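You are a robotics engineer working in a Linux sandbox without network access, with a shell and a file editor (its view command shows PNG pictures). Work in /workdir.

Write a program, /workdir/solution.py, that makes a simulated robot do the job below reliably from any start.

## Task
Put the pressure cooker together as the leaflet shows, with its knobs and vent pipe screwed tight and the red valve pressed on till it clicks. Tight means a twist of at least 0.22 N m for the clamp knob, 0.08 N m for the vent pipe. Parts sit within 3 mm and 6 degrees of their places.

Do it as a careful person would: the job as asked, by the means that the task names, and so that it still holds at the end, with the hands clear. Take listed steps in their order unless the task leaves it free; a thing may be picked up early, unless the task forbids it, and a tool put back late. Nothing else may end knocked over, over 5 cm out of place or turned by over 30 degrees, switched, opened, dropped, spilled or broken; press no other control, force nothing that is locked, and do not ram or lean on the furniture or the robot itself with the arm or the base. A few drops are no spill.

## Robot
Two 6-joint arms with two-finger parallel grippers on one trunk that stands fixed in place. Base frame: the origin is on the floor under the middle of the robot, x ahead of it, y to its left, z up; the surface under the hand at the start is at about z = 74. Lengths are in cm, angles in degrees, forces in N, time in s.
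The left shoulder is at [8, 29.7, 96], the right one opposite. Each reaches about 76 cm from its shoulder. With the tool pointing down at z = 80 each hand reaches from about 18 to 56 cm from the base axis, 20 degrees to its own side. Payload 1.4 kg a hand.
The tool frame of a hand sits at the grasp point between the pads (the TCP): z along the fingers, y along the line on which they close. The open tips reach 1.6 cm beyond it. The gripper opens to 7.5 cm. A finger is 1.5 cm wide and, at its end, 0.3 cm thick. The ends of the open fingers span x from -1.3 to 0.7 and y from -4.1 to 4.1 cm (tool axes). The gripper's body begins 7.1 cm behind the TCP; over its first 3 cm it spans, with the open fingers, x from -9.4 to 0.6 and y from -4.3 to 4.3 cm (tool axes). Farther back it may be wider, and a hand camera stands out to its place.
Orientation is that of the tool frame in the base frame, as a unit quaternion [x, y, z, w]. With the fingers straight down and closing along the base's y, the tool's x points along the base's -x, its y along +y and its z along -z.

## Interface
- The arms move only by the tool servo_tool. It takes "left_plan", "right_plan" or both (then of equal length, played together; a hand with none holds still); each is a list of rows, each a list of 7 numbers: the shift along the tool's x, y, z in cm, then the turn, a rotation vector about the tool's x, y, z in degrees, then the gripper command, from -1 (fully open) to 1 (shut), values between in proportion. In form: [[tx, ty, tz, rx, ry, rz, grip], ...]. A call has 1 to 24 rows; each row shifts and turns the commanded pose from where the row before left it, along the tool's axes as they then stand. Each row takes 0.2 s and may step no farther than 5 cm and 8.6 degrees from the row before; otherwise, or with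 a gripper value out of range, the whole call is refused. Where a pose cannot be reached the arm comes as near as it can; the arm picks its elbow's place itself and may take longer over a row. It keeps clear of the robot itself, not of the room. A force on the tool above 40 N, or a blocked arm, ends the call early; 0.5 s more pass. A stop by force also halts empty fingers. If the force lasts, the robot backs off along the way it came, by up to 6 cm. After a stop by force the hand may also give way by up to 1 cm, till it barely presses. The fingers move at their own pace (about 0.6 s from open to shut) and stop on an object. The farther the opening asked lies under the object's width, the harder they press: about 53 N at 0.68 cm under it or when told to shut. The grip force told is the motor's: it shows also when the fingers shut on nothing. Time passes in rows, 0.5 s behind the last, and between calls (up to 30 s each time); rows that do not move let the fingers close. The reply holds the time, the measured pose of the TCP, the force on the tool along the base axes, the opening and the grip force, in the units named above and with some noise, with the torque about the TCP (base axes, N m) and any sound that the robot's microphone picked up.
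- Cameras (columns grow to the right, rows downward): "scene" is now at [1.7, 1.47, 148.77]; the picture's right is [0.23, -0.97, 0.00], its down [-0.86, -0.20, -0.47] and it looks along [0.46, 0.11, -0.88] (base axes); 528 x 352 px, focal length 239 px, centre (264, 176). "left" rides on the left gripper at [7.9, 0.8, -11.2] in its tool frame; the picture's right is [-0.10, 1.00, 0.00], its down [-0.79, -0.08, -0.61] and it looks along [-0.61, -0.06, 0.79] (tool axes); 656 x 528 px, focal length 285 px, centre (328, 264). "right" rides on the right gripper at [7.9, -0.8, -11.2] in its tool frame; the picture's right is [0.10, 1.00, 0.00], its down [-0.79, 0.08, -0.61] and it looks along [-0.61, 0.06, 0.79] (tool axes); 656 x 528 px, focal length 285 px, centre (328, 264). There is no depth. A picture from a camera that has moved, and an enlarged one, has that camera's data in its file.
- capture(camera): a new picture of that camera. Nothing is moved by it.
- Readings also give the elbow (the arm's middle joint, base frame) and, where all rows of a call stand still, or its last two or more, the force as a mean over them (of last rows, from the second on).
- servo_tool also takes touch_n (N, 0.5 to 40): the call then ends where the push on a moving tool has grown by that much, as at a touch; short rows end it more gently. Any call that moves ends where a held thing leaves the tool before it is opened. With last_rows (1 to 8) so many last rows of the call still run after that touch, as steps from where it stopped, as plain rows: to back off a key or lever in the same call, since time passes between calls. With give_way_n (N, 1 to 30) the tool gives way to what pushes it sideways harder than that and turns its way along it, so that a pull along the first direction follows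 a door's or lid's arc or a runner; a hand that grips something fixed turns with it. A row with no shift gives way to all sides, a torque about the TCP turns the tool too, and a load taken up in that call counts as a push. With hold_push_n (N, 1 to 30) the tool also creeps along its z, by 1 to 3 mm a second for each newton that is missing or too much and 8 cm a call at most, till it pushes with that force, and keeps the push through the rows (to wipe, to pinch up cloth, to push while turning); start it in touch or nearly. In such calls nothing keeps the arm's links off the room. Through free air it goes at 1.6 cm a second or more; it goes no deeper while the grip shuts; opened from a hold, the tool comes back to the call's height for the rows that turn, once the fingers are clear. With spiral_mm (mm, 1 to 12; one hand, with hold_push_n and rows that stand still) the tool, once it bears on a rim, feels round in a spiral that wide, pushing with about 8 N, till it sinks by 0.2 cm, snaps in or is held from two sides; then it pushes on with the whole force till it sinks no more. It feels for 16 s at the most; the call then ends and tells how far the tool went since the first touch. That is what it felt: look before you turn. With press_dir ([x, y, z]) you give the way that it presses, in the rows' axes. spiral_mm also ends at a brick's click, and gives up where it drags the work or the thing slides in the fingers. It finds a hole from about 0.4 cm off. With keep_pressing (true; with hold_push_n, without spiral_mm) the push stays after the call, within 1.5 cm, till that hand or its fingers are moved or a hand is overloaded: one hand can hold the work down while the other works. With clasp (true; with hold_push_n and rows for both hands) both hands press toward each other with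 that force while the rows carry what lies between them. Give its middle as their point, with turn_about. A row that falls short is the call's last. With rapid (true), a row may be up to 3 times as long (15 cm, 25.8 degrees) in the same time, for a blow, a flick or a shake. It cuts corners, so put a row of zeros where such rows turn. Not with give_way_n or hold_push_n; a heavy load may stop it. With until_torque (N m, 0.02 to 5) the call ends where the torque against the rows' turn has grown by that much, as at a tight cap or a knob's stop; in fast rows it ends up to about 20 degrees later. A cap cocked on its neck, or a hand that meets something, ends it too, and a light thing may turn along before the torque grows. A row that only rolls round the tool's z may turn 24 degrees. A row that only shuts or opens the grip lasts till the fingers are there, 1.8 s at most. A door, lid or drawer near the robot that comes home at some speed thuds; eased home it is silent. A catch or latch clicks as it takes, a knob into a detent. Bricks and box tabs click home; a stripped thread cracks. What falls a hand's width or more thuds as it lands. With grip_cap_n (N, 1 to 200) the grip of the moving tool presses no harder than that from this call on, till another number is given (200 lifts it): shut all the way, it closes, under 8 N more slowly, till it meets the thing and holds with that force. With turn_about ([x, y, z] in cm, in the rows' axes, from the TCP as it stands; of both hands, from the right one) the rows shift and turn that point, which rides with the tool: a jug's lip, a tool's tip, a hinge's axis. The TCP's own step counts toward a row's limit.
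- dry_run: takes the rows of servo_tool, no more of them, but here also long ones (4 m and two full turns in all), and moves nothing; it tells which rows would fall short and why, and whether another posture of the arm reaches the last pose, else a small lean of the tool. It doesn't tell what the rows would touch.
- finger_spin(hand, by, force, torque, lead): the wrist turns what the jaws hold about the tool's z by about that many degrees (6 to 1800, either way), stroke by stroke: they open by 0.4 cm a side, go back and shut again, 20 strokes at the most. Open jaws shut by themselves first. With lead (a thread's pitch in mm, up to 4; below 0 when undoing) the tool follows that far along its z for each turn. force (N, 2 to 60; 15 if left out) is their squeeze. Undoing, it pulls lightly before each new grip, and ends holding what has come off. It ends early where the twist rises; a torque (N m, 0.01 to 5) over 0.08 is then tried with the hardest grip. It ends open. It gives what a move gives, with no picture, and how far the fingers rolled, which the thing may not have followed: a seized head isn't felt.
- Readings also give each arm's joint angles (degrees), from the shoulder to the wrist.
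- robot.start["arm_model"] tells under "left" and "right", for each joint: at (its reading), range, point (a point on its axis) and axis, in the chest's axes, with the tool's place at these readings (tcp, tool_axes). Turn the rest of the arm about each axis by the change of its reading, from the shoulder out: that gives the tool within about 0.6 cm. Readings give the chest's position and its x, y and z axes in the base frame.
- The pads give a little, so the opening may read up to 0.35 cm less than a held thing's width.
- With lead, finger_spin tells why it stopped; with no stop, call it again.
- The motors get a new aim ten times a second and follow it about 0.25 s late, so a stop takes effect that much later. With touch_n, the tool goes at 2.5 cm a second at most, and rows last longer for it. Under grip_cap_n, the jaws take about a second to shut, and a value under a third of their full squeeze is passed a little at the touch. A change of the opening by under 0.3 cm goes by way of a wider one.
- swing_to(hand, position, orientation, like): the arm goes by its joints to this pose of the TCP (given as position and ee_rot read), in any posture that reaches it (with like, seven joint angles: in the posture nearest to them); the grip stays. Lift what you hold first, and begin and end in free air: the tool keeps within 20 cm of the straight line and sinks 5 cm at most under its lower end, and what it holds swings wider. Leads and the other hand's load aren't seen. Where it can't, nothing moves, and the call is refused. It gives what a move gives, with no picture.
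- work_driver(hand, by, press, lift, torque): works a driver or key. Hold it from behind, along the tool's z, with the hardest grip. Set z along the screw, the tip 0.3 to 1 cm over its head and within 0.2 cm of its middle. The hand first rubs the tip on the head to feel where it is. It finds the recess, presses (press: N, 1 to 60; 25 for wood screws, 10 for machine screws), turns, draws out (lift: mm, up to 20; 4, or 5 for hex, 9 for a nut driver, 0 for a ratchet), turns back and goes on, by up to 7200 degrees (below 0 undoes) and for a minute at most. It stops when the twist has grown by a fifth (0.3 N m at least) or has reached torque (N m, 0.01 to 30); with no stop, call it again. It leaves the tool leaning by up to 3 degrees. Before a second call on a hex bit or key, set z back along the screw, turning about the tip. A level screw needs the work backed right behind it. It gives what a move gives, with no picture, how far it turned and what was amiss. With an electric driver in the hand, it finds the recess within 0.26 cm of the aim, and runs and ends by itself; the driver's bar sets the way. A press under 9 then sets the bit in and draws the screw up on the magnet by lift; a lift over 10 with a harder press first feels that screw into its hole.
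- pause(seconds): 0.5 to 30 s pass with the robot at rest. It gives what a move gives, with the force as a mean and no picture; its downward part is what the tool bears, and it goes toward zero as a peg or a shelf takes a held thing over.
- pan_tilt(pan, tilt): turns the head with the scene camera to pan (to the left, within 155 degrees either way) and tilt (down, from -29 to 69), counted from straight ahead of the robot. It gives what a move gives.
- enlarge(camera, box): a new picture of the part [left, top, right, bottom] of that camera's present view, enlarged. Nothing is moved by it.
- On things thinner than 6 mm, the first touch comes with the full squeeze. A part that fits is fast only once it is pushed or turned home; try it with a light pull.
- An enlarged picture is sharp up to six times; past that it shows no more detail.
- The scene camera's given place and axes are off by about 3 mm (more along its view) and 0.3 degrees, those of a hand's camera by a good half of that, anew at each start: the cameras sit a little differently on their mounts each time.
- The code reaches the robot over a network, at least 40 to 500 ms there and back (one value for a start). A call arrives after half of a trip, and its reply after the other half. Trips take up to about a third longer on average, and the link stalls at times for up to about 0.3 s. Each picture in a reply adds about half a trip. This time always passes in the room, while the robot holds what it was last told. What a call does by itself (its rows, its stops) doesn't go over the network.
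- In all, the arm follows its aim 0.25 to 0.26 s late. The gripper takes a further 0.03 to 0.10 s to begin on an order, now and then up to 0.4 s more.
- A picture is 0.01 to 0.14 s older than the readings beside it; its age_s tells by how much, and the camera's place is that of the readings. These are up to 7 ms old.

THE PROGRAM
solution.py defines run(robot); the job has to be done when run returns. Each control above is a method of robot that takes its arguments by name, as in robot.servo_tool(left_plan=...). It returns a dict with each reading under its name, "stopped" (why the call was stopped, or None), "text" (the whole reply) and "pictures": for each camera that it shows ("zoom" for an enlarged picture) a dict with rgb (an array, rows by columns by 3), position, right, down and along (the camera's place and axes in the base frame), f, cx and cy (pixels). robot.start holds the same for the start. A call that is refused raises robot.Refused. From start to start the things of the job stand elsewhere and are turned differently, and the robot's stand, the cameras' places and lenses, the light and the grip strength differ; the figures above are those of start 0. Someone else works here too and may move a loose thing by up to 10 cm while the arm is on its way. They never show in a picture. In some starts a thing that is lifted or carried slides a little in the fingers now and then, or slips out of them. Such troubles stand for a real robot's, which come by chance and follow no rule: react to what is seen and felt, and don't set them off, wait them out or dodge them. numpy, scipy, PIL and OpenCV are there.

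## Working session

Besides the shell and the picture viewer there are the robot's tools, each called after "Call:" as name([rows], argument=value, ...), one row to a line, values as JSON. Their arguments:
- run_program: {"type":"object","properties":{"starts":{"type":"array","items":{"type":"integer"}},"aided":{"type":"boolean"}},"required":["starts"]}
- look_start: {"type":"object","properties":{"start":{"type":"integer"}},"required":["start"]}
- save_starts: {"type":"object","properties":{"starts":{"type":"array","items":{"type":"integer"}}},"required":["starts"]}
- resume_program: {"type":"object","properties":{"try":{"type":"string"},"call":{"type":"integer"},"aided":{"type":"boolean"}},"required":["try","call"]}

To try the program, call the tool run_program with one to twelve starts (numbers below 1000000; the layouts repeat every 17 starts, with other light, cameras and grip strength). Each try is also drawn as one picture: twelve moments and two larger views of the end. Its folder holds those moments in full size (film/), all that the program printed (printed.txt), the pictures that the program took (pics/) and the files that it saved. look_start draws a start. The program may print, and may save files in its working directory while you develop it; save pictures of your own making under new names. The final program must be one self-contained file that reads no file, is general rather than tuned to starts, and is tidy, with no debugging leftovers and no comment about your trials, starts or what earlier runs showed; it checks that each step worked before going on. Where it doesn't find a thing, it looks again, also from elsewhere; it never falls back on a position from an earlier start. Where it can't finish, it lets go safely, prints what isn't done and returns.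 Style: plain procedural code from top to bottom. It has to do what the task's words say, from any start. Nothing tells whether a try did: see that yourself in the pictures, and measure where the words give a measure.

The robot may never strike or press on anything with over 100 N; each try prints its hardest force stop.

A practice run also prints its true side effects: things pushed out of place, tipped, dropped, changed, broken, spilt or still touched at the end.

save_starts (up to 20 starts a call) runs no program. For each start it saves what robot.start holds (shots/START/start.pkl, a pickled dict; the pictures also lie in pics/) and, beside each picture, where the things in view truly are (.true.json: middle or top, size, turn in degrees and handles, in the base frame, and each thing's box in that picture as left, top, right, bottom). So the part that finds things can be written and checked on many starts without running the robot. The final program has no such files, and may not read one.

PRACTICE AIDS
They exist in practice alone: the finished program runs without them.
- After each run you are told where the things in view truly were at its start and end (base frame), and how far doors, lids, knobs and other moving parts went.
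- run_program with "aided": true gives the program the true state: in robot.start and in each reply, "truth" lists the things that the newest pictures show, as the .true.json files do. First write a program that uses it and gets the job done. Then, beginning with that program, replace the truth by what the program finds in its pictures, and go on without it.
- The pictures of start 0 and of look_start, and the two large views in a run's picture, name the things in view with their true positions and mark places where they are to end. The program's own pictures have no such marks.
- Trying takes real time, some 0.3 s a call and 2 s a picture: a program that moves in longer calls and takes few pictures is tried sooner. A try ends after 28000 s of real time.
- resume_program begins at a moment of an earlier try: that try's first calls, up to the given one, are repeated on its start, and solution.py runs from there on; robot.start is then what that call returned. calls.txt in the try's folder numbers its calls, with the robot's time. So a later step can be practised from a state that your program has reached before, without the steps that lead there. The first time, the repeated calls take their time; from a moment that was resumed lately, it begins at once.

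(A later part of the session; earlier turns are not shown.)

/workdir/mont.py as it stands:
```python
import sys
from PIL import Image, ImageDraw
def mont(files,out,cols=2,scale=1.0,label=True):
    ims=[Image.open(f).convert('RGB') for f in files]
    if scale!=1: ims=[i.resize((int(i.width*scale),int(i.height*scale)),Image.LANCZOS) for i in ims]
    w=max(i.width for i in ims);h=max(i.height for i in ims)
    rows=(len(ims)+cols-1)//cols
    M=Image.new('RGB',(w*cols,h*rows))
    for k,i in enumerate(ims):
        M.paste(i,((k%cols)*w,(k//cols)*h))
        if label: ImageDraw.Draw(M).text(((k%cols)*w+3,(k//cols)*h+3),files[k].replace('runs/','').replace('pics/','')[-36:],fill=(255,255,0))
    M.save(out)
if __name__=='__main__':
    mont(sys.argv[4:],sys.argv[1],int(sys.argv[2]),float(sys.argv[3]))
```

```bash
cd /workdir && grep "stroke\|creep\|come_over\|DONE\|call " runs/030_start177/printed.txt | sed -n '/right knob put on/,/vent pipe put on/p' | cut -c1-190
```

```text
[318 416s] DONE right knob put on
[325 428s] come_over knob left 10.0 67.5 -112.5
[340 452s] stroke left knob 0 off [0.07 0.81 0.76] pot [52.01  2.26] -2.4 TRUE 86.7 tilt 0 rel yaw -55.0
[346 468s] stroke left knob 179 off [0.05 0.78 0.95] pot [52.06  2.31] -2.4 TRUE 86.7 tilt 0 rel yaw 125.0
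[352 483s] stroke left knob 359 off [0.03 0.74 1.01] pot [52.08  2.37] -2.0 TRUE 86.6 tilt 0 rel yaw -55.0
[353 488s] call 23 [52.66 13.01 89.19] F [ 5.6 -1.4  6.3] T [0.15 0.75 0.05] gap 3.47  
[358 498s] stroke left knob 538 off [0.02 0.69 1.17] pot [52.1   2.36] -2.0 TRUE 86.6 tilt 0 rel yaw 126.0
[359 503s] call 23 [52.67 13.17 88.99] F [ 5.  -0.8  5.7] T [0.11 0.88 0.08] gap 3.49  
[364 512s] stroke left knob 717 off [0.01 0.64 1.13] pot [52.19  2.5 ] -1.9 TRUE 86.5 tilt 0 rel yaw -53.0
[370 527s] stroke left knob 896 off [0.03 0.59 1.22] pot [52.2  2.6] -1.6 TRUE 86.4 tilt 0 rel yaw 129.0
[376 543s] stroke left knob 1075 off [0.04 0.53 1.29] pot [52.31  2.67] -1.8 TRUE 86.4 tilt 0 rel yaw -50.0
[382 558s] stroke left knob 1254 off [0.05 0.48 0.91] pot [52.3   2.66] -1.8 TRUE 86.3 tilt 0 rel yaw 132.0
[389 574s] stroke left knob 1433 off [0.06 0.42 1.08] pot [52.33  2.72] -1.9 TRUE 86.3 tilt 0 rel yaw -46.0
[392 582s] come_over knob right 30.0 97.5 -45.0
[405 608s] stroke right knob 0 off [0.01 0.77 0.36] pot [52.26  2.91] -1.9 TRUE 86.7 tilt 0 rel yaw 153.0
[411 621s] stroke right knob 141 off [0.01 0.73 0.12] pot [52.28  2.85] -1.6 TRUE 86.7 tilt 0 rel yaw 12.0
[418 634s] stroke right knob 283 off [0.02 0.68 0.19] pot [52.28  2.84] -1.5 TRUE 86.6 tilt 0 rel yaw -130.0
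[424 647s] stroke right knob 424 off [0.03 0.63 0.41] pot [52.29  2.86] -1.5 TRUE 86.6 tilt 0 rel yaw 90.0
[430 660s] stroke right knob 566 off [0.03 0.57 0.42] pot [52.28  2.85] -1.6 TRUE 86.5 tilt 0 rel yaw -53.0
[436 672s] stroke right knob 707 off [0.02 0.52 0.1 ] pot [52.31  2.77] -1.6 TRUE 86.5 tilt 0 rel yaw 166.0
[443 686s] stroke right knob 849 off [0.02 0.47 0.23] pot [52.29  2.84] -1.7 TRUE 86.4 tilt 0 rel yaw 25.0
[449 699s] stroke right knob 990 off [0.03 0.43 0.18] pot [52.29  2.77] -1.7 TRUE 86.4 tilt 0 rel yaw -117.0
[455 712s] stroke right knob 1132 off [0.03 0.39 0.62] pot [52.3   2.75] -1.9 TRUE 86.4 tilt 0 rel yaw 102.0
[461 724s] stroke right knob 1273 off [0.05 0.36 0.5 ] pot [52.3   2.82] -2.0 TRUE 86.3 tilt 0 rel yaw -39.0
[467 737s] stroke right knob 1414 off [0.04 0.3  0.4 ] pot [52.29  2.76] -1.9 TRUE 86.2 tilt 0 rel yaw -179.0
[474 751s] stroke right knob 1555 off [0.02 0.24 0.27] pot [52.32  2.74] -1.9 TRUE 86.2 tilt 0 rel yaw 39.0
[480 763s] stroke right knob 1696 off [0.03 0.17 0.08] pot [52.34  2.66] -1.9 TRUE 86.2 tilt 0 rel yaw -102.0
[486 776s] stroke right knob 1838 off [0.04 0.12 0.2 ] pot [52.31  2.76] -1.9 TRUE 86.1 tilt 0 rel yaw 117.0
[492 790s] stroke right knob 1979 off [0.01 0.09 0.52] pot [52.38  2.73] -1.7 TRUE 86.1 tilt 0 rel yaw -26.0
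[498 802s] stroke right knob 2121 off [0.05 0.06 0.53] pot [52.37  2.66] -2.1 TRUE 86.0 tilt 0 rel yaw -168.0
[499 807s] call 18 [51.44 -7.63 88.56] F [2.2 1.5 3.1] T [-0.01  0.22 -0.11] gap 3.47 stopped in row 14 (right hand): the torque grew by the amount asked; the co 
[504 814s] stroke right knob 2222 off [0.04 0.01 0.63] pot [52.35  2.58] -2.1 TRUE 86.0 tilt 0 rel yaw 91.0
[505 816s] creep 3 0.03
[506 817s] creep 9 0.24
[507 818s] creep 12 0.09
[508 820s] creep 18 0.35
[509 821s] creep 21 0.24
[510 823s] creep 24 0.18
[511 824s] creep 30 0.26
[512 826s] creep 33 0.42
[514 828s] come_over knob left 10.0 71.25 -108.75
[519 843s] call 2 [56.26 12.11 92.54] F [-5.8  1.8 -2.8] T [-0.16 -0.36 -0.01] gap 4.47  ['out of reach, w 2 (row 2: joint 4 at its end (1 is at the shoulder); short by 0.8 cm and 1.0 degree
[523 852s] call 1 [55.4  12.6  89.13] F [-8.   2.3 -3.1] T [-0.01 -0.01  0.01] gap 4.47  
[528 859s] come_over knob right 30.0 97.5 -45.0
[539 878s] stroke right knob 2251 off [ 0.05 -0.03  0.38] pot [52.79  3.09] -7.5 TRUE 86.0 tilt 0 rel yaw 67.0
[540 880s] call 18 [51.45 -7.65 88.36] F [-1.1  0.2  0.3] T [ 0.05  0.37 -0.08] gap 3.47 stopped in row 2 (right hand): the torque grew by the amount asked; the com 
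[545 884s] stroke right knob 2254 off [ 0.05 -0.03  0.26] pot [53.33  3.05] -10.7 TRUE 86.0 tilt 0 rel yaw 68.0
[546 886s] creep 3 0.11
[547 887s] creep 9 0.25
[548 889s] creep 12 0.28
[549 890s] creep 15 0.52
[551 892s] come_over knob left 25.0 52.5 -90.0
[562 915s] call 10 [59.1  11.41 90.98] F [-1.4  0.  22.1] T [-0.2  -0.14 -0.19] gap 4.49  
[573 934s] come_over knob right 20.0 97.5 -37.5
[586 955s] stroke right knob 2265 off [ 0.07 -0.04  1.08] pot [54.21  3.3 ] -22.7 TRUE 86.0 tilt 0 rel yaw 66.0
[587 956s] call 17 [50.27 -6.54 88.25] F [-2.7 -0.9  0.3] T [ 0.1   0.26 -0.07] gap 3.47 stopped in row 2 (right hand): the torque grew by the amount asked; the com 
[592 960s] stroke right knob 2267 off [ 0.07 -0.05  1.4 ] pot [54.44  3.42] -24.2 TRUE 86.0 tilt 0 rel yaw 66.0
[593 962s] creep 3 0.29
[594 963s] creep 6 0.31
[595 965s] creep 9 0.44
[597 967s] come_over knob left 40.0 45.0 -82.5
[618 1003s] stroke left knob 1613 off [0.03 0.13 0.68] pot [54.65  2.94] -26.1 TRUE 86.2 tilt 0 rel yaw 135.0
[624 1020s] stroke left knob 1739 off [0.03 0.12 0.49] pot [54.64  3.01] -26.6 TRUE 86.1 tilt 0 rel yaw 10.0
[625 1027s] call 18 [60.36 12.65 90.27] F [ 0.6  4.  13.2] T [0.05 0.69 0.12] gap 3.49  
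[633 1039s] stroke left knob 1865 off [0.02 0.11 0.41] pot [54.74  3.05] -27.4 TRUE 86.1 tilt 0 rel yaw -114.0
[634 1046s] call 18 [60.39 12.77 89.6 ] F [1.8 4.2 9.9] T [-0.11  0.75  0.11] gap 3.47  
[644 1062s] stroke left knob 1990 off [0.07 0.12 0.72] pot [55.    3.13] -28.7 TRUE 86.1 tilt 0 rel yaw 122.0
[645 1068s] call 19 [60.78 12.75 90.2 ] F [ 2.5  5.2 16.2] T [0.03 1.1  0.24] gap 3.42  
[650 1078s] stroke left knob 2115 off [0.09 0.1  0.53] pot [54.24  3.54] -33.9 TRUE 86.1 tilt 0 rel yaw 2.0
[651 1083s] call 18 [58.7  12.77 87.34] F [-0.5  2.1 -3.1] T [-0.3  -0.18 -0.05] gap 3.4 stopped in row 8 (left hand): the torque grew by the amount asked; the comm 
[665 1107s] come_over knob right 15.0 120.0 -45.0
[678 1128s] stroke right knob 2273 off [ 0.03 -0.02  1.19] pot [52.74  5.49] -44.8 TRUE 86.0 tilt 0 rel yaw 67.0
[679 1130s] call 21 [45.42 -1.49 88.5 ] F [-3.3 -1.3 -0.4] T [ 0.13 -0.18 -0.01] gap 3.45 stopped in row 3 (right hand): the torque grew by the amount asked; the com 
[687 1147s] call 24 [ 49.38 -28.12  96.91] F [-2.7  0.  -0.2] T [ 0.01 -0.02  0.02] gap 4.56  [' out of reach,ow 8 (row 8: joint 4 at its end (1 is at the shoulder); short by 2.3 cm and 5.0 
[688 1148s] call 2 [ 49.8  -28.85  96.84] F [-0.5 -0.2 -0.6] T [0.01 0.02 0.03] gap 4.56  [' out of reach,ow 1 (row 1: joint 4 at its end (1 is at the shoulder); short by 1.2 cm and 4.0 degr
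[693 1156s] come_over knob left 15.0 45.0 -120.0
[712 1186s] stroke right knob 2289 off [ 0.04 -0.    0.91] pot [54.3   3.78] -60.3 TRUE 86.0 tilt 0 rel yaw 67.0
[713 1187s] call 21 [45.17 -1.37 88.28] F [-2.3  1.9 -0.3] T [-0.06  0.03 -0.23] gap 3.45 stopped in row 2 (left hand): the torque grew by the amount asked; the comm 
[718 1192s] stroke right knob 2291 off [ 0.05 -0.02  1.1 ] pot [54.67  3.61] -62.9 TRUE 86.0 tilt 0 rel yaw 67.0
[719 1194s] creep 3 0.35
[720 1195s] creep 6 0.48
[722 1198s] come_over knob left 45.0 15.0 -60.0
[741 1221s] stroke left knob 2171 off [0.07 0.1  0.36] pot [55.08  3.78] -64.8 TRUE 86.0 tilt 0 rel yaw -41.0
[742 1222s] call 10 [63.95  8.09 88.14] F [-3.7  0.8 -0.6] T [-0.03 -0.2  -0.07] gap 3.49 stopped in row 3 (left hand): the torque grew by the amount asked; the comm 
[750 1230s] stroke left knob 2179 off [0.05 0.12 0.15] pot [55.09  3.76] -65.4 TRUE 86.0 tilt 0 rel yaw -49.0
[751 1231s] creep 3 0.17
[752 1233s] creep 9 0.15
[753 1234s] creep 15 0.21
[754 1236s] creep 18 0.16
[755 1237s] creep 24 0.3
[756 1239s] creep 27 0.49
[758 1241s] come_over knob left 15.0 45.0 -120.0
[772 1259s] stroke right knob 2294 off [0.04 0.02 1.12] pot [55.04  3.8 ] -67.7 TRUE 86.0 tilt 0 rel yaw 68.0
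[773 1261s] creep 3 0.35
[774 1262s] creep 6 0.35
[776 1264s] DONE knobs tightened
[852 1337s] DONE vent pipe put on
```

```bash
cd /workdir && sed -n '/^\[512 /,/^\[575 /p' runs/030_start177/printed.txt | cut -c1-250 | grep -v "stroke\|creep"; sed -n 512,524p runs/030_start177/calls.txt | cut -c1-200; python3 mont.py /tmp/m.png 2 0.6 runs/030_start177/looks/0517* runs/030_start177/looks/0516* runs/030_start177/looks/0520* runs/030_start177/looks/0563* 2>&1 | tail -1; ls runs/030_start177/looks | grep "^05[0-7]"
```

```text
[514 828s] come_over knob left 10.0 71.25 -108.75
[514 828s] travel [ 12.02 -54.99 101.01] via 0 lack 0.0
[516 836s] travel [52.09 13.12 92.94] via 0 lack 0.0
[518 841s] look OK 3 hand [-0.12  0.02 -0.01] [-0.18 -0.12 -0.17] board:0.85/184 pot:0.82/142(0.61) lid:0.81/353(0.60) knob:0.85/57(1.33) knob:0.86/57(0.77) pot (52.74, 3.05, -7.3)
[519 843s] call 2 [56.26 12.11 92.54] F [-5.8  1.8 -2.8] T [-0.16 -0.36 -0.01] gap 4.47  ['out of reach, w 2 (row 2: joint 4 at its end (1 is at the shoulder); short by 0.8 cm and 1.0 degrees)']
[520 843s] look FAIL 12 hand [-0.12  0.01 -0.03] [-0.13  0.01 -0.13] board:0.00/137 pot:0.09/101(0.90) lid:0.21/418(0.90) knob:0.59/76(1.21) knob:0.11/67(0.73) pot (53.64, 3.02, -8.2)
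[522 843s] look FAIL 12 hand [-0.03  0.   -0.07] [ 0.39 -0.09 -0.08] board:0.00/194 pot:0.17/292(1.60) lid:0.22/671(1.60) knob:0.52/227(0.49) knob:0.15/65(1.94) pot (54.31, 2.74, -5.4)
Trying again: the knob is not to be seen in its place.
[523 852s] call 1 [55.4  12.6  89.13] F [-8.   2.3 -3.1] T [-0.01 -0.01  0.01] gap 4.47  
[524 854s] travel [ 12.02  55.01 101.01] via 94 lack 0.0
[528 859s] SURVEY board:59.6,-7.7,75.2 pot:52.7,3.1,75.3y-7 vent pipe:48.9,32.2,75.2 valve:43.0,34.6,75.2 weight:40.6,-18.5,74.0
[528 859s] === CHECKPOINT 528
[528 859s] come_over knob right 30.0 97.5 -45.0
[529 862s] travel [51.02 -7.49 92.53] via 0 lack 0.0
[531 868s] look OK 2 hand [-0.05  0.25  0.1 ] [0.16 0.05 0.16] board:0.84/137 pot:0.78/153 lid:0.64/290 knob:0.76/44 knob:0.82/71 vent:0.83/29 pot (52.71, 3.06, -7.1)
[534 870s] look OK 2 hand [0.04 0.01 0.  ] [-0.16 -0.04 -0.08] board:0.81/119 pot:0.78/155 lid:0.62/312 knob:0.77/48 knob:0.80/74 vent:0.79/31 pot (52.73, 3.11, -7.1)
[537 876s] look OK 2 hand [ 0.08 -0.    0.  ] [-0.3  -0.23 -0.13] board:0.85/86 pot:0.78/155 lid:0.72/166 knob:0.75/2(0.12) knob:0.83/75(0.10) pot (52.79, 3.09, -7.5)
[540 880s] call 18 [51.45 -7.65 88.36] F [-1.1  0.2  0.3] T [ 0.05  0.37 -0.08] gap 3.47 stopped in row 2 (right hand): the torque grew by the amount asked; the com 
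[543 882s] look OK 2 hand [-0.06  0.01 -0.1 ] [-0.13  0.04 -0.05] board:0.85/85 pot:0.79/149(0.54) lid:0.73/167(0.54) knob:0.85/78 pot (53.33, 3.05, -10.7)
[551 892s] come_over knob left 25.0 52.5 -90.0
[551 892s] travel [ 12.02 -54.99 101.01] via 0 lack 0.0
[553 900s] travel [54.75 13.44 92.89] via 0 lack 0.0
[555 905s] look OK 3 hand [ 0.04 -0.1   0.13] [-0.03 -0.01  0.02] board:0.82/98 pot:0.68/167(0.62) lid:0.70/366(0.62) knob:0.86/66(1.82) knob:0.66/64(0.44) pot (53.94, 2.98, -16.6)
[560 910s] look OK 2 hand [ 0.02  0.08 -0.04] [ 0.04 -0.02 -0.03] board:0.84/123 pot:0.86/97 lid:0.76/332 knob:0.86/68(0.24) knob:0.86/29(0.36) pot (53.95, 3.04, -18.5)
[562 915s] call 10 [59.1  11.41 90.98] F [-1.4  0.  22.1] T [-0.2  -0.14 -0.19] gap 4.49  
[563 915s] look FAIL 12 hand [ 0.15 -0.02  0.05] [-0.76 -0.18  0.06] board:0.08/126 pot:0.24/10(0.16) lid:0.11/220(0.16) knob:0.24/71(0.43) vent:0.03/43 pot (53.85, 2.92, -20.2)
[565 915s] look FAIL 12 hand [-0.12 -0.05  0.04] [-0.82  1.91 -1.11] board:0.43/212 pot:0.03/24(0.99) lid:0.14/420(0.98) knob:0.43/215(2.25) vent:0.07/43 pot (54.88, 3.38, -26.1)
Trying again: the knob is not to be seen in its place.
[567 925s] travel [ 12.02  55.01 101.01] via 0 lack 0.0
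[572 932s] travel [ 12.02  55.01 101.01] via 0 lack 0.0
[573 934s] SURVEY board:59.6,-7.7,75.2 pot:54.3,3.1,75.3y-22 left knob:58.0,12.6,86.3 vent pipe:48.9,32.2,75.2 valve:43.0,34.6,75.2 weight:40.6,-18.5,74.0
[573 934s] === CHECKPOINT 573
[573 934s] come_over knob right 20.0 97.5 -37.5
[574 936s] travel [49.99 -6.76 92.4 ] via 0 lack 0.0
[576 942s] look OK 2 hand [-0.07  0.02 -0.14] [0.01 0.2  0.27] board:0.87/138 pot:0.74/130(0.16) lid:0.70/213(0.16) knob:0.81/60(0.15) vent:0.81/27 valve:0.80/24 pot (54.21, 3.25, -22.1)
[578 944s] look OK 2 hand [0.03 0.04 0.08] [ 0.04 -0.14 -0.13] board:0.85/142 pot:0.77/140 lid:0.66/245 knob:0.80/2 knob:0.82/70(0.13) vent:0.80/29 valve:0.82/26 pot (54.22, 3.32, -22.2)
[582 950s] look OK 2 hand [ 0.05 -0.06  0.05] [ 0.04 -0.35 -0.32] board:0.85/88 pot:0.82/135 lid:0.72/222 knob:0.83/75(0.10) vent:0.00/2 valve:0.36/6 pot (54.21, 3.3, -22.7)
[587 956s] call 17 [50.27 -6.54 88.25] F [-2.7 -0.9  0.3] T [ 0.1   0.26 -0.07] gap 3.47 stopped in row 2 (right hand): the torque grew by the amount asked; the com 
[590 958s] look OK 2 hand [-0.08 -0.07 -0.16] [-0.21  0.09 -0.11] board:0.85/88 pot:0.82/146(0.26) lid:0.71/223(0.25) knob:0.83/78(0.21) vent:0.00/2 valve:0.51/6 pot (54.44, 3.42, -24.2)
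[597 967s] come_over knob left 40.0 45.0 -82.5
[597 967s] travel [ 12.02 -54.99 101.01] via 0 lack 0.0
[599 974s] travel [58.01 12.95 92.83] via 0 lack 0.0
[601 980s] look OK 2 hand [-0.22 -0.13 -0.06] [ 0.08 -0.08  0.12] board:0.81/110 pot:0.85/49(0.31) lid:0.78/307(0.32) knob:0.85/65(0.64) knob:0.75/58(0.29) pot (54.5, 3.11, -26.0)
[606 986s] look OK 2 hand [ 0.01 -0.03 -0.04] [-0.    0.09  0.07] board:0.81/75 pot:0.83/91 lid:0.73/265 knob:0.86/76 pot (54.46, 3.15, -26.3)
[612 994s] look FAIL 12 hand [-0.53  0.16 -0.37] [0.43 2.23 0.3 ] board:0.83/59 pot:0.00/1(0.51) lid:0.34/286(0.50) knob:0.83/65(0.71) vent:0.85/47 pot (54.96, 3.26, -27.8)
[614 994s] look OK 7 hand [-0.18  0.42  0.02] [0.39 1.24 0.42] board:0.82/125 pot:0.40/9(0.28) lid:0.69/319(0.28) knob:0.86/283(0.25) vent:0.85/48 pot (54.65, 2.94, -26.1)
[622 1015s] look OK 9 hand [-0.19  0.08 -0.42] [0.16 0.53 0.12] board:0.82/60 pot:0.82/2(0.20) lid:0.72/244(0.20) knob:0.87/69(0.30) vent:0.84/50 pot (54.64, 3.01, -26.6)
[625 1027s] call 18 [60.36 12.65 90.27] F [ 0.6  4.  13.2] T [0.05 0.69 0.12] gap 3.49  
[628 1032s] look OK 9 hand [-0.27  0.03 -0.33] [0.37 0.71 0.22] board:0.83/59 pot:0.86/2(0.38) lid:0.72/256(0.38) knob:0.87/66(0.51) vent:0.85/50 pot (54.74, 3.05, -27.4)
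[634 1046s] call 18 [60.39 12.77 89.6 ] F [1.8 4.2 9.9] T [-0.11  0.75  0.11] gap 3.47  
[637 1051s] look FAIL 12 hand [-0.36 -0.1  -0.41] [-0.08  1.65  0.75] board:0.81/54 pot:0.69/1(0.52) lid:0.16/296(0.52) knob:0.53/62(0.51) vent:0.84/49 pot (54.35, 3.72, -28.7)
[639 1051s] look OK 7 hand [-0.04 -0.17  0.14] [0.29 0.24 0.2 ] board:0.85/120 pot:0.79/5(0.75) lid:0.71/410(0.75) knob:0.84/267(0.91) vent:0.83/51 pot (55.0, 3.13, -28.7)
[645 1068s] call 19 [60.78 12.75 90.2 ] F [ 2.5  5.2 16.2] T [0.03 1.1  0.24] gap 3.42  
[648 1073s] look OK 12 hand [-0.15 -0.04 -0.26] [0.46 0.59 0.42] board:0.86/59 pot:0.86/2(0.21) lid:0.72/282(0.19) knob:0.87/64(1.04) vent:0.83/48 pot (54.24, 3.54, -33.9)
[651 1083s] call 18 [58.7  12.77 87.34] F [-0.5  2.1 -3.1] T [-0.3  -0.18 -0.05] gap 3.4 stopped in row 8 (left hand): the torque grew by the amount asked; the comm 
[654 1086s] look FAIL 12 hand [ 0.02 -0.05 -0.41] [ 0.24 -0.26  0.21] board:0.11/54 pot:0.00/1(0.27) lid:0.16/257(0.27) knob:0.13/70(0.18) vent:0.05/50 pot (54.11, 3.77, -35.2)
[656 1086s] look FAIL 12 hand [-0.24  0.05  0.01] [-0.08 -0.17  1.27] board:0.85/113 lid:0.24/444(1.48) knob:0.49/214(0.52) vent:0.82/50 pot (53.31, 4.67, -40.8)
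Trying again: the knob is not to be seen in its place.
[658 1095s] travel [ 12.02  55.01 101.01] via 0 lack 0.0
[664 1102s] travel [ 12.02  55.01 101.01] via 0 lack 0.0
[665 1107s] SURVEY board:59.6,-7.7,75.2 pot:52.8,5.4,75.2y-44 left knob:59.9,12.6,86.2 vent pipe:48.9,32.2,75.2 valve:43.0,34.6,75.2 weight:40.6,-18.5,74.0
[665 1107s] === CHECKPOINT 665
[665 1107s] come_over knob right 15.0 120.0 -45.0
[666 1110s] travel [45.3  -2.23 92.39] via 0 lack 0.0
[668 1116s] look OK 2 hand [0.01 0.   0.04] [0.04 0.15 0.19] board:0.85/131 pot:0.77/134(0.15) lid:0.77/170(0.14) knob:0.77/5(0.11) knob:0.80/54(0.15) vent:0.81/22 valve:0.82/19 pot (52.72, 5.5, -44.6)
[671 1119s] look OK 2 hand [ 0.03  0.02 -0.01] [-0.04 -0.21 -0.12] board:0.85/129 pot:0.80/144 lid:0.75/201 knob:0.87/4 knob:0.82/72 vent:0.84/25 valve:0.74/21 pot (52.7, 5.55, -44.6)
[675 1125s] look OK 2 hand [ 0.04  0.03 -0.01] [-0.01  0.23 -0.01] board:0.76/25 pot:0.82/145 lid:0.76/315 knob:0.67/29 knob:0.83/72 vent:0.42/4 pot (52.74, 5.49, -44.8)
[679 1130s] call 21 [45.42 -1.49 88.5 ] F [-3.3 -1.3 -0.4] T [ 0.13 -0.18 -0.01] gap 3.45 stopped in row 3 (right hand): the torque grew by the amount asked; the com 
[682 1132s] look FAIL 12 hand [0.08 0.26 0.12] [-0.42 -0.22  0.09] board:0.74/40 pot:0.46/142(0.82) lid:0.40/312(0.82) knob:0.13/16(1.10) knob:0.59/78(0.44) vent:0.81/13 pot (53.41, 5.02, -46.4)
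[684 1132s] look FAIL 12 hand [0.24 0.02 0.21] [-0.22  0.19  0.1 ] board:0.77/56 pot:0.58/241(1.43) lid:0.42/434(1.43) knob:0.83/233(0.84) vent:0.86/18 pot (53.93, 4.69, -56.9)
Trying again: the knob is not to be seen in its place.
[686 1144s] travel [ 12.02 -54.99 101.01] via 0 lack 0.0
[687 1147s] call 24 [ 49.38 -28.12  96.91] F [-2.7  0.  -0.2] T [ 0.01 -0.02  0.02] gap 4.56  [' out of reach,ow 8 (row 8: joint 4 at its end (1 is at the shoulder); short by 2.3 cm and 5.0 degrees)']
[688 1148s] call 2 [ 49.8  -28.85  96.84] F [-0.5 -0.2 -0.6] T [0.01 0.02 0.03] gap 4.56  [' out of reach,ow 1 (row 1: joint 4 at its end (1 is at the shoulder); short by 1.2 cm and 4.0 degrees)']
[692 1148s] travel [ 12.02 -54.99 101.01] via 0 lack 0.0
[693 1156s] SURVEY board:59.6,-7.7,75.2 pot:54.4,3.9,75.2y-60 vent pipe:48.9,32.2,75.2 valve:43.0,34.6,75.2 weight:40.6,-18.5,74.0
[693 1156s] === CHECKPOINT 693
[693 1156s] come_over knob left 15.0 45.0 -120.0
[694 1159s] travel [45.16 -1.02 92.42] via 0 lack 0.0
[697 1166s] look OK 2 hand [-0.    0.35 -0.49] [-0.49 -0.91  0.11] board:0.85/124 pot:0.86/75 lid:0.74/345 knob:0.82/57 knob:0.86/69 weight:0.81/53 pot (54.39, 3.89, -60.4)
[702 1173s] look OK 3 hand [ 0.09 -0.25  0.46] [-0.1  -0.28 -0.08] board:0.87/119 pot:0.78/149 lid:0.77/378 knob:0.83/63 knob:0.81/70 weight:0.85/48 pot (54.32, 3.93, -60.4)
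[708 1182s] look OK 2 hand [0.2  0.11 0.23] [-0.1  -0.36  0.31] board:0.86/121 pot:0.81/122(0.16) lid:0.78/134(0.16) knob:0.85/76 vent:0.85/25 valve:0.83/23 pot (54.3, 3.78, -60.3)
[713 1187s] call 21 [45.17 -1.37 88.28] F [-2.3  1.9 -0.3] T [-0.06  0.03 -0.23] gap 3.45 stopped in row 2 (left hand): the torque grew by the amount asked; the comm 
[716 1190s] look OK 2 hand [0.08 0.04 0.15] [-0.13 -0.41  0.11] board:0.86/117 pot:0.84/116(0.41) lid:0.76/135(0.41) knob:0.85/73(0.29) vent:0.84/26 valve:0.78/20 pot (54.67, 3.61, -62.9)
[722 1198s] come_over knob left 45.0 15.0 -60.0
[723 1199s] travel [63.21  8.47 92.7 ] via 97 lack 0.0
[725 1203s] look OK 3 hand [-0.05 -0.16 -0.03] [-0.42  0.5  -0.12] board:0.80/87 pot:0.87/23(0.46) lid:0.78/228(0.46) knob:0.86/76(0.60) pot (55.06, 3.86, -65.2)
[730 1208s] look OK 2 hand [-0.02 -0.03 -0.08] [-0.01  0.34 -0.02] board:0.67/65 pot:0.83/33(0.11) lid:0.70/235(0.11) knob:0.87/76(0.18) pot (55.14, 3.93, -65.1)
[736 1215s] look OK 4 hand [0.07 0.08 0.18] [-0.24  0.24 -0.18] board:0.85/46 lid:0.74/191(0.17) knob:0.87/80(0.24) pot (55.08, 3.78, -64.8)
[742 1222s] call 10 [63.95  8.09 88.14] F [-3.7  0.8 -0.6] T [-0.03 -0.2  -0.07] gap 3.49 stopped in row 3 (left hand): the torque grew by the amount asked; the comm 
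[745 1224s] look OK 2 hand [0.03 0.03 0.13] [-0.1   0.14 -0.04] board:0.86/43 lid:0.70/246 knob:0.87/77 pot (55.09, 3.76, -65.4)
[758 1241s] come_over knob left 15.0 45.0 -120.0
[759 1243s] travel [45.43 -0.33 92.42] via 97 lack 0.0
[761 1246s] look OK 2 hand [ 0.01 -0.09  0.15] [-0.03 -0.25 -0.3 ] board:0.88/120 pot:0.77/152(0.15) lid:0.74/345(0.15) knob:0.86/57(0.28) knob:0.85/69(0.49) weight:0.84/47 pot (55.08, 3.91, -67.7)
[764 1249s] look OK 2 hand [ 0.02 -0.03  0.06] [ 0.04 -0.07 -0.03] board:0.88/121 pot:0.78/147 lid:0.74/346 knob:0.85/57 knob:0.82/69 weight:0.82/47 pot (55.08, 3.92, -67.8)
[770 1257s] look OK 2 hand [0.06 0.05 0.1 ] [-0.17 -0.29  0.08] board:0.85/116 pot:0.85/123(0.13) lid:0.76/162(0.13) knob:0.84/76 vent:0.86/27 valve:0.80/25 pot (55.04, 3.8, -67.7)
[776 1264s] DONE knobs tightened
[778 1266s] travel [ 12.02  55.01 101.01] via 0 lack 0.0
[782 1272s] travel [ 12.02  55.01 101.01] via 0 lack 0.0
[783 1274s] SURVEY board:59.6,-7.7,75.2 pot:55.4,3.7,75.2y-71 vent pipe:48.9,32.2,75.2 valve:43.0,34.6,75.2 weight:40.6,-18.5,74.0
[783 1274s] === CHECKPOINT 783
[783 1274s] plan vent pipe left 0.81 0.1 lean 45.0 yaw 0 to 12 best there 0.1
[784 1276s] travel [48.29 32.17 82.03] via 85 lack 0.0
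[787 1280s] look OK 3 hand [-0.23 -0.17 -0.23] [-0.33  0.14 -0.01] board:0.87/182 pot:0.79/86(0.24) lid:0.81/103(0.24) knob:0.87/38(0.24) vent:0.78/248(0.30) pot (55.61, 3.77, -70.7)
[793 1287s] look OK 3 hand [-0.32 -0.08  0.15] [-0.22 -0.23 -0.01] board:0.78/220 pot:0.83/87 lid:0.77/61 knob:0.83/16 vent:0.82/261(0.27) valve:0.70/203 pot (55.61, 3.77, -70.7)
[798 1293s] look OK 2 hand [ 0.05 -0.05  0.23] [ 0.03 -0.24  0.18] board:0.80/75 pot:0.82/80 lid:0.65/33 vent:0.83/61 valve:0.81/86 pot (55.61, 3.77, -70.7)
[798 1293s]   TRUTH vent [49.5, 32.4, 77.2] yaw -106.0 tilt 0 | mine [49.18 32.25 77.01] -37.2 3.3
[800 1296s] picked vent gap 2.19
[802 1296s] look OK 2 hand [ 0.01 -0.1  -0.14] [-0.21 -0.   -0.1 ] board:0.74/170 pot:0.82/89 lid:0.81/55 knob:0.86/8 vent:0.77/198(0.24) valve:0.79/96 pot (55.61, 3.77, -70.7)
[802 1296s] hold [-0.49  0.65  1.79] lean 55.9
[802 1296s] travel [56.09 -0.82 91.75] via 94 lack 0.0
[806 1301s] look OK 2 hand [-0.01  0.04 -0.02] [-0.3   0.17  0.07] board:0.86/189 pot:0.83/75(0.22) lid:0.73/348(0.21) knob:0.87/29(0.24) knob:0.87/64(0.23) vent:0.78/172 pot (55.39, 3.72, -70.3)
[806 1301s] line_up vent pipe 1.7000000000000002 miss [-2.6   0.25  3.02] [0.5  0.15 0.  ]
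[813 1308s] look OK 2 hand [-0.01  0.01  0.02] [ 0.1  -0.19 -0.06] board:0.87/165 pot:0.83/85 lid:0.71/445 knob:0.65/29 knob:0.83/126 vent:0.77/174 pot (55.38, 3.68, -70.5)
[813 1308s] line_up vent pipe 1.7000000000000002 miss [ 0.2  -0.06 -0.23] [ 0.39 -0.4  -0.  ]
[820 1313s] look OK 2 hand [-0.04 -0.01 -0.04] [ 0.01  0.08 -0.03] board:0.87/166 pot:0.81/86 lid:0.72/473 knob:0.67/32 knob:0.83/121 vent:0.76/171 pot (55.38, 3.71, -70.3)
[820 1313s] line_up vent pipe 1.7000000000000002 miss [ 0.29 -0.09 -0.12] [ 0.31 -0.95 -0.  ]
[827 1318s] look OK 2 hand [-0.01 -0.   -0.  ] [-0.07  0.01  0.06] board:0.87/166 pot:0.82/90 lid:0.71/481 knob:0.63/21 knob:0.83/126 vent:0.78/173(0.16) pot (55.38, 3.72, -70.3)
[827 1318s] line_up vent pipe 1.7000000000000002 miss [ 0.28  0.02 -0.35] [ 0.71 -1.27 -0.01]
[834 1323s] look OK 2 hand [0.02 0.   0.04] [ 0.02 -0.02 -0.04] board:0.87/165 pot:0.81/87 lid:0.70/489 knob:0.73/17 knob:0.83/115 vent:0.75/176 pot (55.37, 3.73, -70.2)
[834 1323s] line_up vent pipe 1.7000000000000002 miss [ 0.19 -0.17 -0.11] [-0.05  2.73  0.01]
[839 1326s] look OK 2 hand [ 0.04  0.11 -0.12] [ 0.08 -0.02 -0.06] board:0.87/168 pot:0.82/86 lid:0.72/470 knob:0.62/20(0.12) knob:0.82/128 vent:0.78/178(0.16) pot (55.37, 3.66, -70.5)
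[839 1326s] line_up vent pipe 1.7000000000000002 miss [ 0.22  0.18 -0.2 ] [ 0.49 -2.69 -0.01]
[846 1331s] look OK 2 hand [-0.05 -0.08  0.07] [ 0.12 -0.19  0.05] board:0.86/167 pot:0.82/93 lid:0.70/490 knob:0.66/18(0.11) knob:0.83/125 vent:0.77/175(0.12) pot (55.38, 3.73, -70.3)
[847 1334s] lowered vent pipe [0.48 0.33 0.63] [ 0.7 -2.2  3.3]
[852 1337s] look OK 2 hand [ 0.12  0.08 -0.08] [-0.25  0.13 -0.03] board:0.84/180 pot:0.84/67 lid:0.73/478 knob:0.84/31(0.12) knob:0.83/32 vent:0.79/245(0.24) pot (55.37, 3.67, -70.6)
[852 1337s] mounted vent pipe True [0.16 0.4  0.95] True
[852 1337s]   TRUTH pot [55.8, 4.0, 81.5] yaw -161.0 tilt 0 | mine [55.36  3.65 81.46] -160.6 0.2
[852 1337s]   TRUTH vent [57.3, -0.3, 89.6] yaw -96.0 tilt 0 | mine [56.74 -0.65 89.58] -27.2 0.5
[852 1337s] DONE vent pipe put on
[854 1341s] travel [ 12.02  55.01 101.01] via 0 lack 0.0
[859 1348s] travel [ 12.02  55.01 101.01] via 0 lack 0.0
[860 1350s] SURVEY board:59.6,-7.7,75.2 pot:55.4,3.7,75.2y-71 valve:43.0,34.6,75.2 weight:40.6,-18.5,74.0
[860 1350s] === CHECKPOINT 860
[860 1350s] come_over vent right 45.0 75.0 -15.0
[861 1352s] travel [56.21 -0.97 95.22] via 0 lack 0.0
[864 1359s] look OK 2 hand [ 0.2  -0.07  0.08] [ 0.25 -0.11 -0.08] board:0.85/85 pot:0.82/45 lid:0.60/266 knob:0.81/29 knob:0.85/78(0.10) vent:0.85/62 pot (55.42, 3.74, -70.7)
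[867 1362s] look OK 2 hand [ 0.01 -0.04 -0.03] [-0.16  0.06 -0.05] board:0.85/91 pot:0.80/29 lid:0.64/259 knob:0.86/40 knob:0.85/15 vent:0.85/67 pot (55.43, 3.77, -70.6)
[872 1369s] look OK 2 hand [ 0.02  0.01 -0.03] [-0.12 -0.09  0.02] board:0.82/39 pot:0.75/197 lid:0.75/330 knob:0.84/51 knob:0.83/103 vent:0.78/67(0.11) pot (55.42, 3.76, -70.7)
[878 1379s] look OK 2 hand [0.   0.02 0.01] [-0.08  0.01 -0.01] board:0.82/41 pot:0.75/199 lid:0.75/324 knob:0.83/49 knob:0.85/102 vent:0.80/67 pot (55.4, 3.77, -70.8)
[884 1389s] look OK 2 hand [ 0.02  0.01 -0.01] [-0.1  -0.02 -0.03] board:0.80/42 pot:0.75/203 lid:0.75/325 knob:0.84/50 knob:0.85/100 vent:0.79/65(0.10) pot (55.42, 3.79, -70.8)
[890 1399s] look OK 2 hand [-0.01  0.03 -0.05] [-0.02  0.09  0.01] board:0.78/41 pot:0.76/204(0.12) lid:0.74/319(0.12) knob:0.85/50(0.12) knob:0.82/104(0.12) vent:0.80/66(0.11) pot (55.42, 3.78, -70.8)
[896 1410s] look OK 2 hand [0.01 0.02 0.03] [-0.04 -0.07 -0.06] board:0.79/41 pot:0.76/204 lid:0.73/324 knob:0.84/50 knob:0.83/103 vent:0.81/66 pot (55.4, 3.82, -70.8)
[902 1420s] look OK 2 hand [-0.1   0.01 -0.22] [-0.16  0.23  0.11] board:0.78/42 pot:0.76/207 lid:0.75/314 knob:0.83/51 knob:0.84/101 vent:0.79/67 pot (55.38, 3.82, -70.9)
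[908 1430s] look OK 2 hand [-0.    0.01  0.02] [-0.1  -0.12  0.  ] board:0.77/42 pot:0.76/204 lid:0.74/320 knob:0.83/50 knob:0.84/104 vent:0.79/66 pot (55.38, 3.8, -71.0)
[914 1441s] look OK 2 hand [0.02 0.02 0.03] [0.01 0.05 0.01] board:0.77/43 pot:0.76/205 lid:0.75/323 knob:0.84/50(0.11) knob:0.83/102 vent:0.79/65 pot (55.41, 3.76, -71.1)
[920 1451s] look OK 2 hand [-0.01  0.    0.03] [-0.01 -0.11 -0.04] board:0.78/42 pot:0.76/205 lid:0.74/315 knob:0.83/50 knob:0.84/102 vent:0.80/67 pot (55.36, 3.83, -70.8)
[926 1461s] look OK 2 hand [-0.01  0.01  0.04] [ 0.01 -0.07 -0.05] board:0.79/43 pot:0.76/206 lid:0.75/316 knob:0.83/48 knob:0.84/102 vent:0.82/66 pot (55.34, 3.81, -70.8)
[932 1471s] look OK 2 hand [0.   0.   0.03] [-0.1  -0.03  0.02] board:0.78/41 pot:0.76/206 lid:0.74/321 knob:0.84/51 knob:0.83/103 vent:0.83/66 pot (55.4, 3.83, -71.0)
[938 1482s] look OK 2 hand [-0.    0.01  0.05] [-0.04 -0.08 -0.02] board:0.77/43 pot:0.77/206 lid:0.74/315 knob:0.84/50 knob:0.84/101 vent:0.78/65 pot (55.35, 3.83, -70.9)
[944 1492s] look OK 2 hand [-0.06  0.01 -0.13] [-0.12  0.11  0.02] board:0.78/44 pot:0.77/206 lid:0.74/310 knob:0.84/49 knob:0.85/102 vent:0.81/66 pot (55.34, 3.84, -70.9)
[948 1498s] call 12 [56.07 -0.65 90.67] F [-0.1  1.3  3. ] T [-0.04  0.03 -0.07] gap 0.58 stopped in row 9 (right hand): the torque grew by the amount asked; the com 
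[950 1501s] come_over vent right 40.0 67.5 0.0
[951 1502s] travel [56.32 -0.91 93.27] via 0 lack 0.0
[953 1504s] look OK 2 hand [-0.01 -0.05  0.05] [ 0.06  0.05 -0.06] board:0.85/95 pot:0.82/40 lid:0.66/278 knob:0.81/35 knob:0.84/31 vent:0.85/66(0.11) pot (55.34, 3.82, -71.0)
[956 1507s] look OK 2 hand [ 0.03 -0.05 -0.04] [0.01 0.07 0.04] board:0.80/80 pot:0.82/47 lid:0.67/301 knob:0.81/33 knob:0.80/47(0.11) vent:0.85/66(0.10) pot (55.3, 3.91, -71.0)
[960 1512s] look OK 2 hand [-0.03  0.03 -0.01] [0.18 0.03 0.08] board:0.83/43 pot:0.75/181(0.16) lid:0.73/290(0.16) knob:0.81/17(0.17) knob:0.84/95(0.15) vent:0.82/67(0.24) pot (55.35, 3.76, -71.1)
[970 1526s] DONE vent pipe tightened
[972 1528s] travel [ 12.02 -54.99 101.01] via 0 lack 0.0
[977 1535s] travel [ 12.02 -54.99 101.01] via 0 lack 0.0
[978 1537s] SURVEY board:59.6,-7.7,75.2 pot:55.4,3.8,75.2y-71 valve:43.0,34.6,75.2 weight:40.6,-18.5,74.0
[978 1537s] === CHECKPOINT 978
[978 1537s] plan valve left 0.89 0.06 lean 25.0 yaw -15 to -56 best there 0.06
[979 1539s] travel [42.57 34.65 82.21] via 0 lack 0.0
[982 1542s] look OK 2 hand [ 0.13 -0.1  -0.02] [0.25 0.16 0.02] board:0.86/175 pot:0.75/125 lid:0.72/110 vent:0.82/12 valve:0.78/291(0.41) pot (55.35, 3.76, -71.1)
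[988 1549s] look OK 2 hand [-0.1  -0.01  0.09] [0.19 0.05 0.17] board:0.72/141 pot:0.73/55 lid:0.70/45 valve:0.75/262(0.24) pot (55.35, 3.76, -71.1)
[993 1554s] look OK 2 hand [ 0.05 -0.02  0.06] [ 0.15 -0.01  0.02] board:0.87/57 pot:0.69/34 valve:0.82/54(0.14) pot (55.35, 3.76, -71.1)
[993 1554s]   TRUTH valve [43.6, 34.7, 76.1] yaw 90.0 tilt 0 | mine [42.95 34.66 76.18] -90.0 0.5
[995 1557s] picked valve gap 1.67
[997 1557s] look OK 2 hand [-0.05 -0.06 -0.05] [ 0.08  0.14 -0.03] board:0.66/170 pot:0.72/55 valve:0.65/168(0.12) pot (55.35, 3.76, -71.1)
[997 1557s] hold [-0.32  0.09  1.84] lean 24.3
[997 1557s] travel [53.77  8.05 91.67] via 88 lack 0.0
[1001 1561s] look OK 2 hand [ 0.2  -0.23  0.04] [-0.06 -0.24 -0.31] board:0.85/288 pot:0.82/322 lid:0.73/793(0.14) knob:0.85/87 knob:0.85/110(0.11) vent:0.82/98(0.13) valve:0.80/131(0.40) weight:0.77/53 pot (55.31, 3.67, -70.9)
[1001 1561s] line_up valve 1.6 miss [-1.61  0.04  3.19] [ 1.31 -0.12  0.  ]
[1008 1568s] look OK 2 hand [ 0.   -0.06 -0.03] [ 0.12  0.03 -0.07] board:0.86/256 pot:0.83/351 lid:0.71/740 knob:0.85/106 knob:0.85/122 vent:0.85/37 valve:0.79/140 weight:0.78/33 pot (55.31, 3.66, -71.0)
[1008 1568s] line_up valve 1.6 miss [ 0.18 -0.   -0.15] [ 0.47 -0.43 -0.  ]
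[1015 1574s] look OK 2 hand [0.07 0.04 0.02] [ 0.08 -0.14  0.13] board:0.86/262 pot:0.83/351 lid:0.71/745 knob:0.86/104 knob:0.85/122 vent:0.86/36 valve:0.80/138 weight:0.77/31 pot (55.3, 3.66, -71.0)
[1015 1574s] line_up valve 1.6 miss [ 0.23 -0.01 -0.1 ] [-0.04 -0.34  0.  ]
[1022 1580s] look OK 2 hand [ 0.03 -0.01  0.02] [ 0.03 -0.08 -0.01] board:0.86/261 pot:0.83/349 lid:0.72/749 knob:0.86/101 knob:0.85/120 vent:0.85/37 valve:0.79/138 weight:0.77/31 pot (55.3, 3.66, -70.9)
[1022 1580s] line_up valve 1.6 miss [ 0.15  0.03 -0.01] [-0.02 -0.23  0.  ]
[1029 1586s] look OK 2 hand [ 0.06  0.05 -0.07] [0.08 0.01 0.03] board:0.86/253 pot:0.83/347 lid:0.73/727 knob:0.86/93 knob:0.86/120 vent:0.85/37 valve:0.80/140(0.11) weight:0.75/32 pot (55.3, 3.66, -70.9)
[1029 1586s] line_up valve 1.6 miss [ 0.07  0.07 -0.34] [ 0.24  0.14 -0.  ]
[1036 1592s] look OK 2 hand [ 0.03 -0.02  0.03] [ 0.05 -0.06  0.09] board:0.86/254 pot:0.83/345 lid:0.73/730 knob:0.86/90 knob:0.85/121 vent:0.83/39 valve:0.79/138 weight:0.77/33 pot (55.29, 3.66, -70.9)
[1036 1592s] line_up valve 1.6 miss [-0.    0.04 -0.26] [ 0.19 -0.   -0.  ]
[1037 1596s] lowered valve [0.1  0.62 0.29] [0.5 0.2 2.2]
[1038 1596s] press 0.3 [-3.   1.6  3.9]
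[1039 1597s] call 2 [53.76  8.06 89.57] F [-3.7  1.6  6.1] T [-0.01  0.01  0.  ] gap 1.67  
[1039 1597s] press 0.6 [-3.7  1.6  6.1]
[1040 1598s] call 2 [53.74  7.98 89.46] F [-2.7  2.   7.2] T [ 0.02  0.06 -0.01] gap 1.67  
[1040 1598s] press 0.9 [-2.7  2.   7.2]
[1041 1600s] call 2 [53.75  8.01 89.18] F [-2.1  1.   7. ] T [ 0.01  0.1  -0.04] gap 1.67  
[1041 1600s] press 1.2 [-2.1  1.   7. ]
[1042 1600s] call 1 [53.75  8.02 88.84] F [-1.1  1.6  8.9] T [0.  0.1 0. ] gap 1.67  ['heard: snap']
[1042 1600s] press 1.5 [-1.1  1.6  8.9]
[1048 1604s] look OK 2 hand [ 0.02 -0.09  0.04] [-0.06 -0.22 -0.18] board:0.82/268 pot:0.83/330 lid:0.73/896 knob:0.86/75 knob:0.84/113 vent:0.84/45 valve:0.79/252 weight:0.83/51 pot (55.33, 3.67, -71.1)
[1048 1604s] mounted valve True [ 0.05 -0.02  1.7 ] True
[1048 1604s]   TRUTH pot [55.8, 3.9, 81.5] yaw -161.0 tilt 0 | mine [55.32  3.65 81.52] -161.1 0.2
[1048 1604s]   TRUTH valve [54.4, 8.0, 88.1] yaw 48.0 tilt 1 | mine [53.97  7.66 88.14] -132.8 1.7
[1048 1604s] DONE valve pressed on
[1050 1608s] travel [ 12.02  55.01 101.01] via 0 lack 0.0
[1054 1614s] travel [ 12.02  55.01 101.01] via 0 lack 0.0
[1055 1616s] SURVEY board:59.6,-7.7,75.2 pot:55.3,3.7,75.3y-71 weight:40.6,-18.5,74.0
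[1055 1616s] === CHECKPOINT 1055
[1055 1616s] plan weight right 0.77 0.55 lean 45.0 yaw 0 to 62 best there 0.55
[1056 1619s] travel [ 40.01 -18.52  81.3 ] via 0 lack 0.0
[1059 1623s] look OK 3 hand [-0.32 -0.11 -0.11] [0.06 0.33 0.12] board:0.71/197 pot:0.80/125 lid:0.83/46 knob:0.84/17 weight:0.78/323 pot (55.27, 3.64, -71.4)
[1063 1628s] look OK 2 hand [ 0.02  0.06 -0.02] [ 0.05  0.02 -0.02] board:0.64/172 pot:0.80/113 lid:0.78/53 knob:0.84/36 valve:0.00/1 weight:0.79/342 pot (55.27, 3.64, -71.4)
[1066 1631s] look OK 2 hand [-0.    0.01 -0.05] [-0.07 -0.01  0.02] board:0.64/147 pot:0.79/89 lid:0.80/34 knob:0.84/19 weight:0.83/78 pot (55.27, 3.64, -71.4)
[1066 1631s]   TRUTH weight [41.1, -18.2, 75.4] yaw -125.0 tilt 0 | mine [ 40.65 -18.42  75.39] -90.0 0.9
[1068 1634s] picked weight gap 2.72
[1070 1634s] look OK 2 hand [ 0.02 -0.09 -0.03] [ 0.04  0.25 -0.25] board:0.66/199 pot:0.80/122 lid:0.79/54 knob:0.83/34 valve:0.00/3 weight:0.79/259(0.14) pot (55.27, 3.64, -71.4)
[1070 1634s] hold [-0.67 -0.02  2.2 ] lean 45.0
[1070 1634s] travel [56.49 -1.28 94.99] via 94 lack 0.0
[1074 1639s] look OK 2 hand [ 0.09 -0.39  0.05] [ 0.02  0.23 -0.08] board:0.79/247 pot:0.79/191 lid:0.72/782 knob:0.84/214 knob:0.84/143(0.10) vent:0.81/199(0.12) valve:0.72/157 weight:0.82/218(0.52) pot (55.36, 3.66, -71.2)
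[1074 1639s] line_up weight 2.22 miss [-0.96  0.86  0.45] [-0.11 -1.14  0.02]
[1081 1646s] look OK 2 hand [-0.1   0.1  -0.04] [-0.02  0.1   0.12] board:0.79/245 pot:0.79/211 lid:0.73/862 knob:0.85/217 knob:0.84/131 vent:0.79/243 valve:0.72/137 weight:0.81/226(0.15) pot (55.37, 3.65, -71.2)
[1081 1646s] line_up weight 2.22 miss [ 0.06  0.11 -0.14] [ 0.37  1.12 -0.02]
[1088 1652s] look OK 2 hand [ 0.06 -0.16 -0.08] [-0.07  0.18 -0.1 ] board:0.81/236 pot:0.78/224 lid:0.73/871 knob:0.85/203 knob:0.84/133 vent:0.80/229 valve:0.73/138 weight:0.80/221(0.20) pot (55.36, 3.66, -71.2)
[1088 1652s] line_up weight 2.22 miss [ 0.03 -0.2  -0.21] [-0.16  0.16 -0.  ]
[1094 1660s] look OK 2 hand [ 0.   -0.11  0.02] [0.   0.05 0.04] board:0.79/242 pot:0.79/213 lid:0.74/851 knob:0.85/205 knob:0.84/130 vent:0.80/244 valve:0.73/139 weight:0.80/223(0.10) pot (55.36, 3.65, -71.2)
[1094 1660s] line_up weight 2.22 miss [ 0.11 -0.08  0.03] [ 0.11 -0.33  0.01]
[1098 1664s] look OK 2 hand [ 0.04 -0.08 -0.04] [-0.05  0.14 -0.01] board:0.79/240 pot:0.79/218 lid:0.74/857 knob:0.84/202 knob:0.84/132 vent:0.80/233 valve:0.72/139 weight:0.81/221 pot (55.35, 3.66, -71.2)
[1098 1664s] line_up weight 2.22 miss [ 0.02 -0.12 -0.15] [-0.04 -0.09  0.  ]
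[1099 1669s] lowered weight [ 0.04 -0.05  0.54] [1.7 0.9 1.1]
[1104 1671s] look OK 2 hand [ 0.07 -0.18  0.11] [ 0.07 -0.14 -0.07] board:0.84/283 pot:0.78/177 lid:0.75/732 knob:0.84/192 knob:0.84/97 vent:0.77/141 valve:0.78/129 weight:0.77/323 pot (55.36, 3.65, -71.2)
[1104 1671s] mounted weight True [ 0.05 -0.06  1.08] True
[1104 1671s]   TRUTH pot [55.8, 3.9, 81.5] yaw -161.0 tilt 0 | mine [55.35  3.64 81.53] -161.2 0.2
[1104 1671s]   TRUTH weight [57.2, -0.4, 91.1] yaw -63.0 tilt 0 | mine [56.85 -0.64 91.02] -27.9 0.6
[1104 1671s] DONE weight put on
The cooker is assembled.
[1104 1671s] travel [ 12.02 -54.99 101.01] via 0 lack 0.0
FINAL [('pot', [55.8, 3.9, 81.5], -161.0, 0), ('ring', [55.8, 3.9, 85.1], -97.0, 0), ('lid', [55.8, 3.8, 87.6], -161.0, 0), ('weight', [57.2, -0.4, 91.1], -63.0, 0), ('knob', [65.6, 7.3, 87.3], 128.0, 0), ('knob', [45.9, 0.6, 87.3], -94.0, 0), ('pipe
512 825.6 s servo_tool
513 826.7 s servo_tool
514 827.9 s servo_tool
515 834.6 s servo_tool
516 835.5 s servo_tool
517 840.6 s servo_tool
518 840.8 s capture
519 843.0 s servo_tool
520 843.1 s capture
521 847.4 s capture
522 847.6 s enlarge
523 852.5 s servo_tool
524 853.6 s servo_tool
FileNotFoundError: [Errno 2] No such file or directory: 'runs/030_start177/looks/0517*'
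0502_right.jpg
0518_left.jpg
0520_left.jpg
0522_left.jpg
0528_survey.jpg
0531_right.jpg
0534_right.jpg
0537_right.jpg
0543_right.jpg
0555_left.jpg
0560_left.jpg
0563_left.jpg
0565_left.jpg
0573_survey.jpg
0576_right.jpg
0578_right.jpg
```

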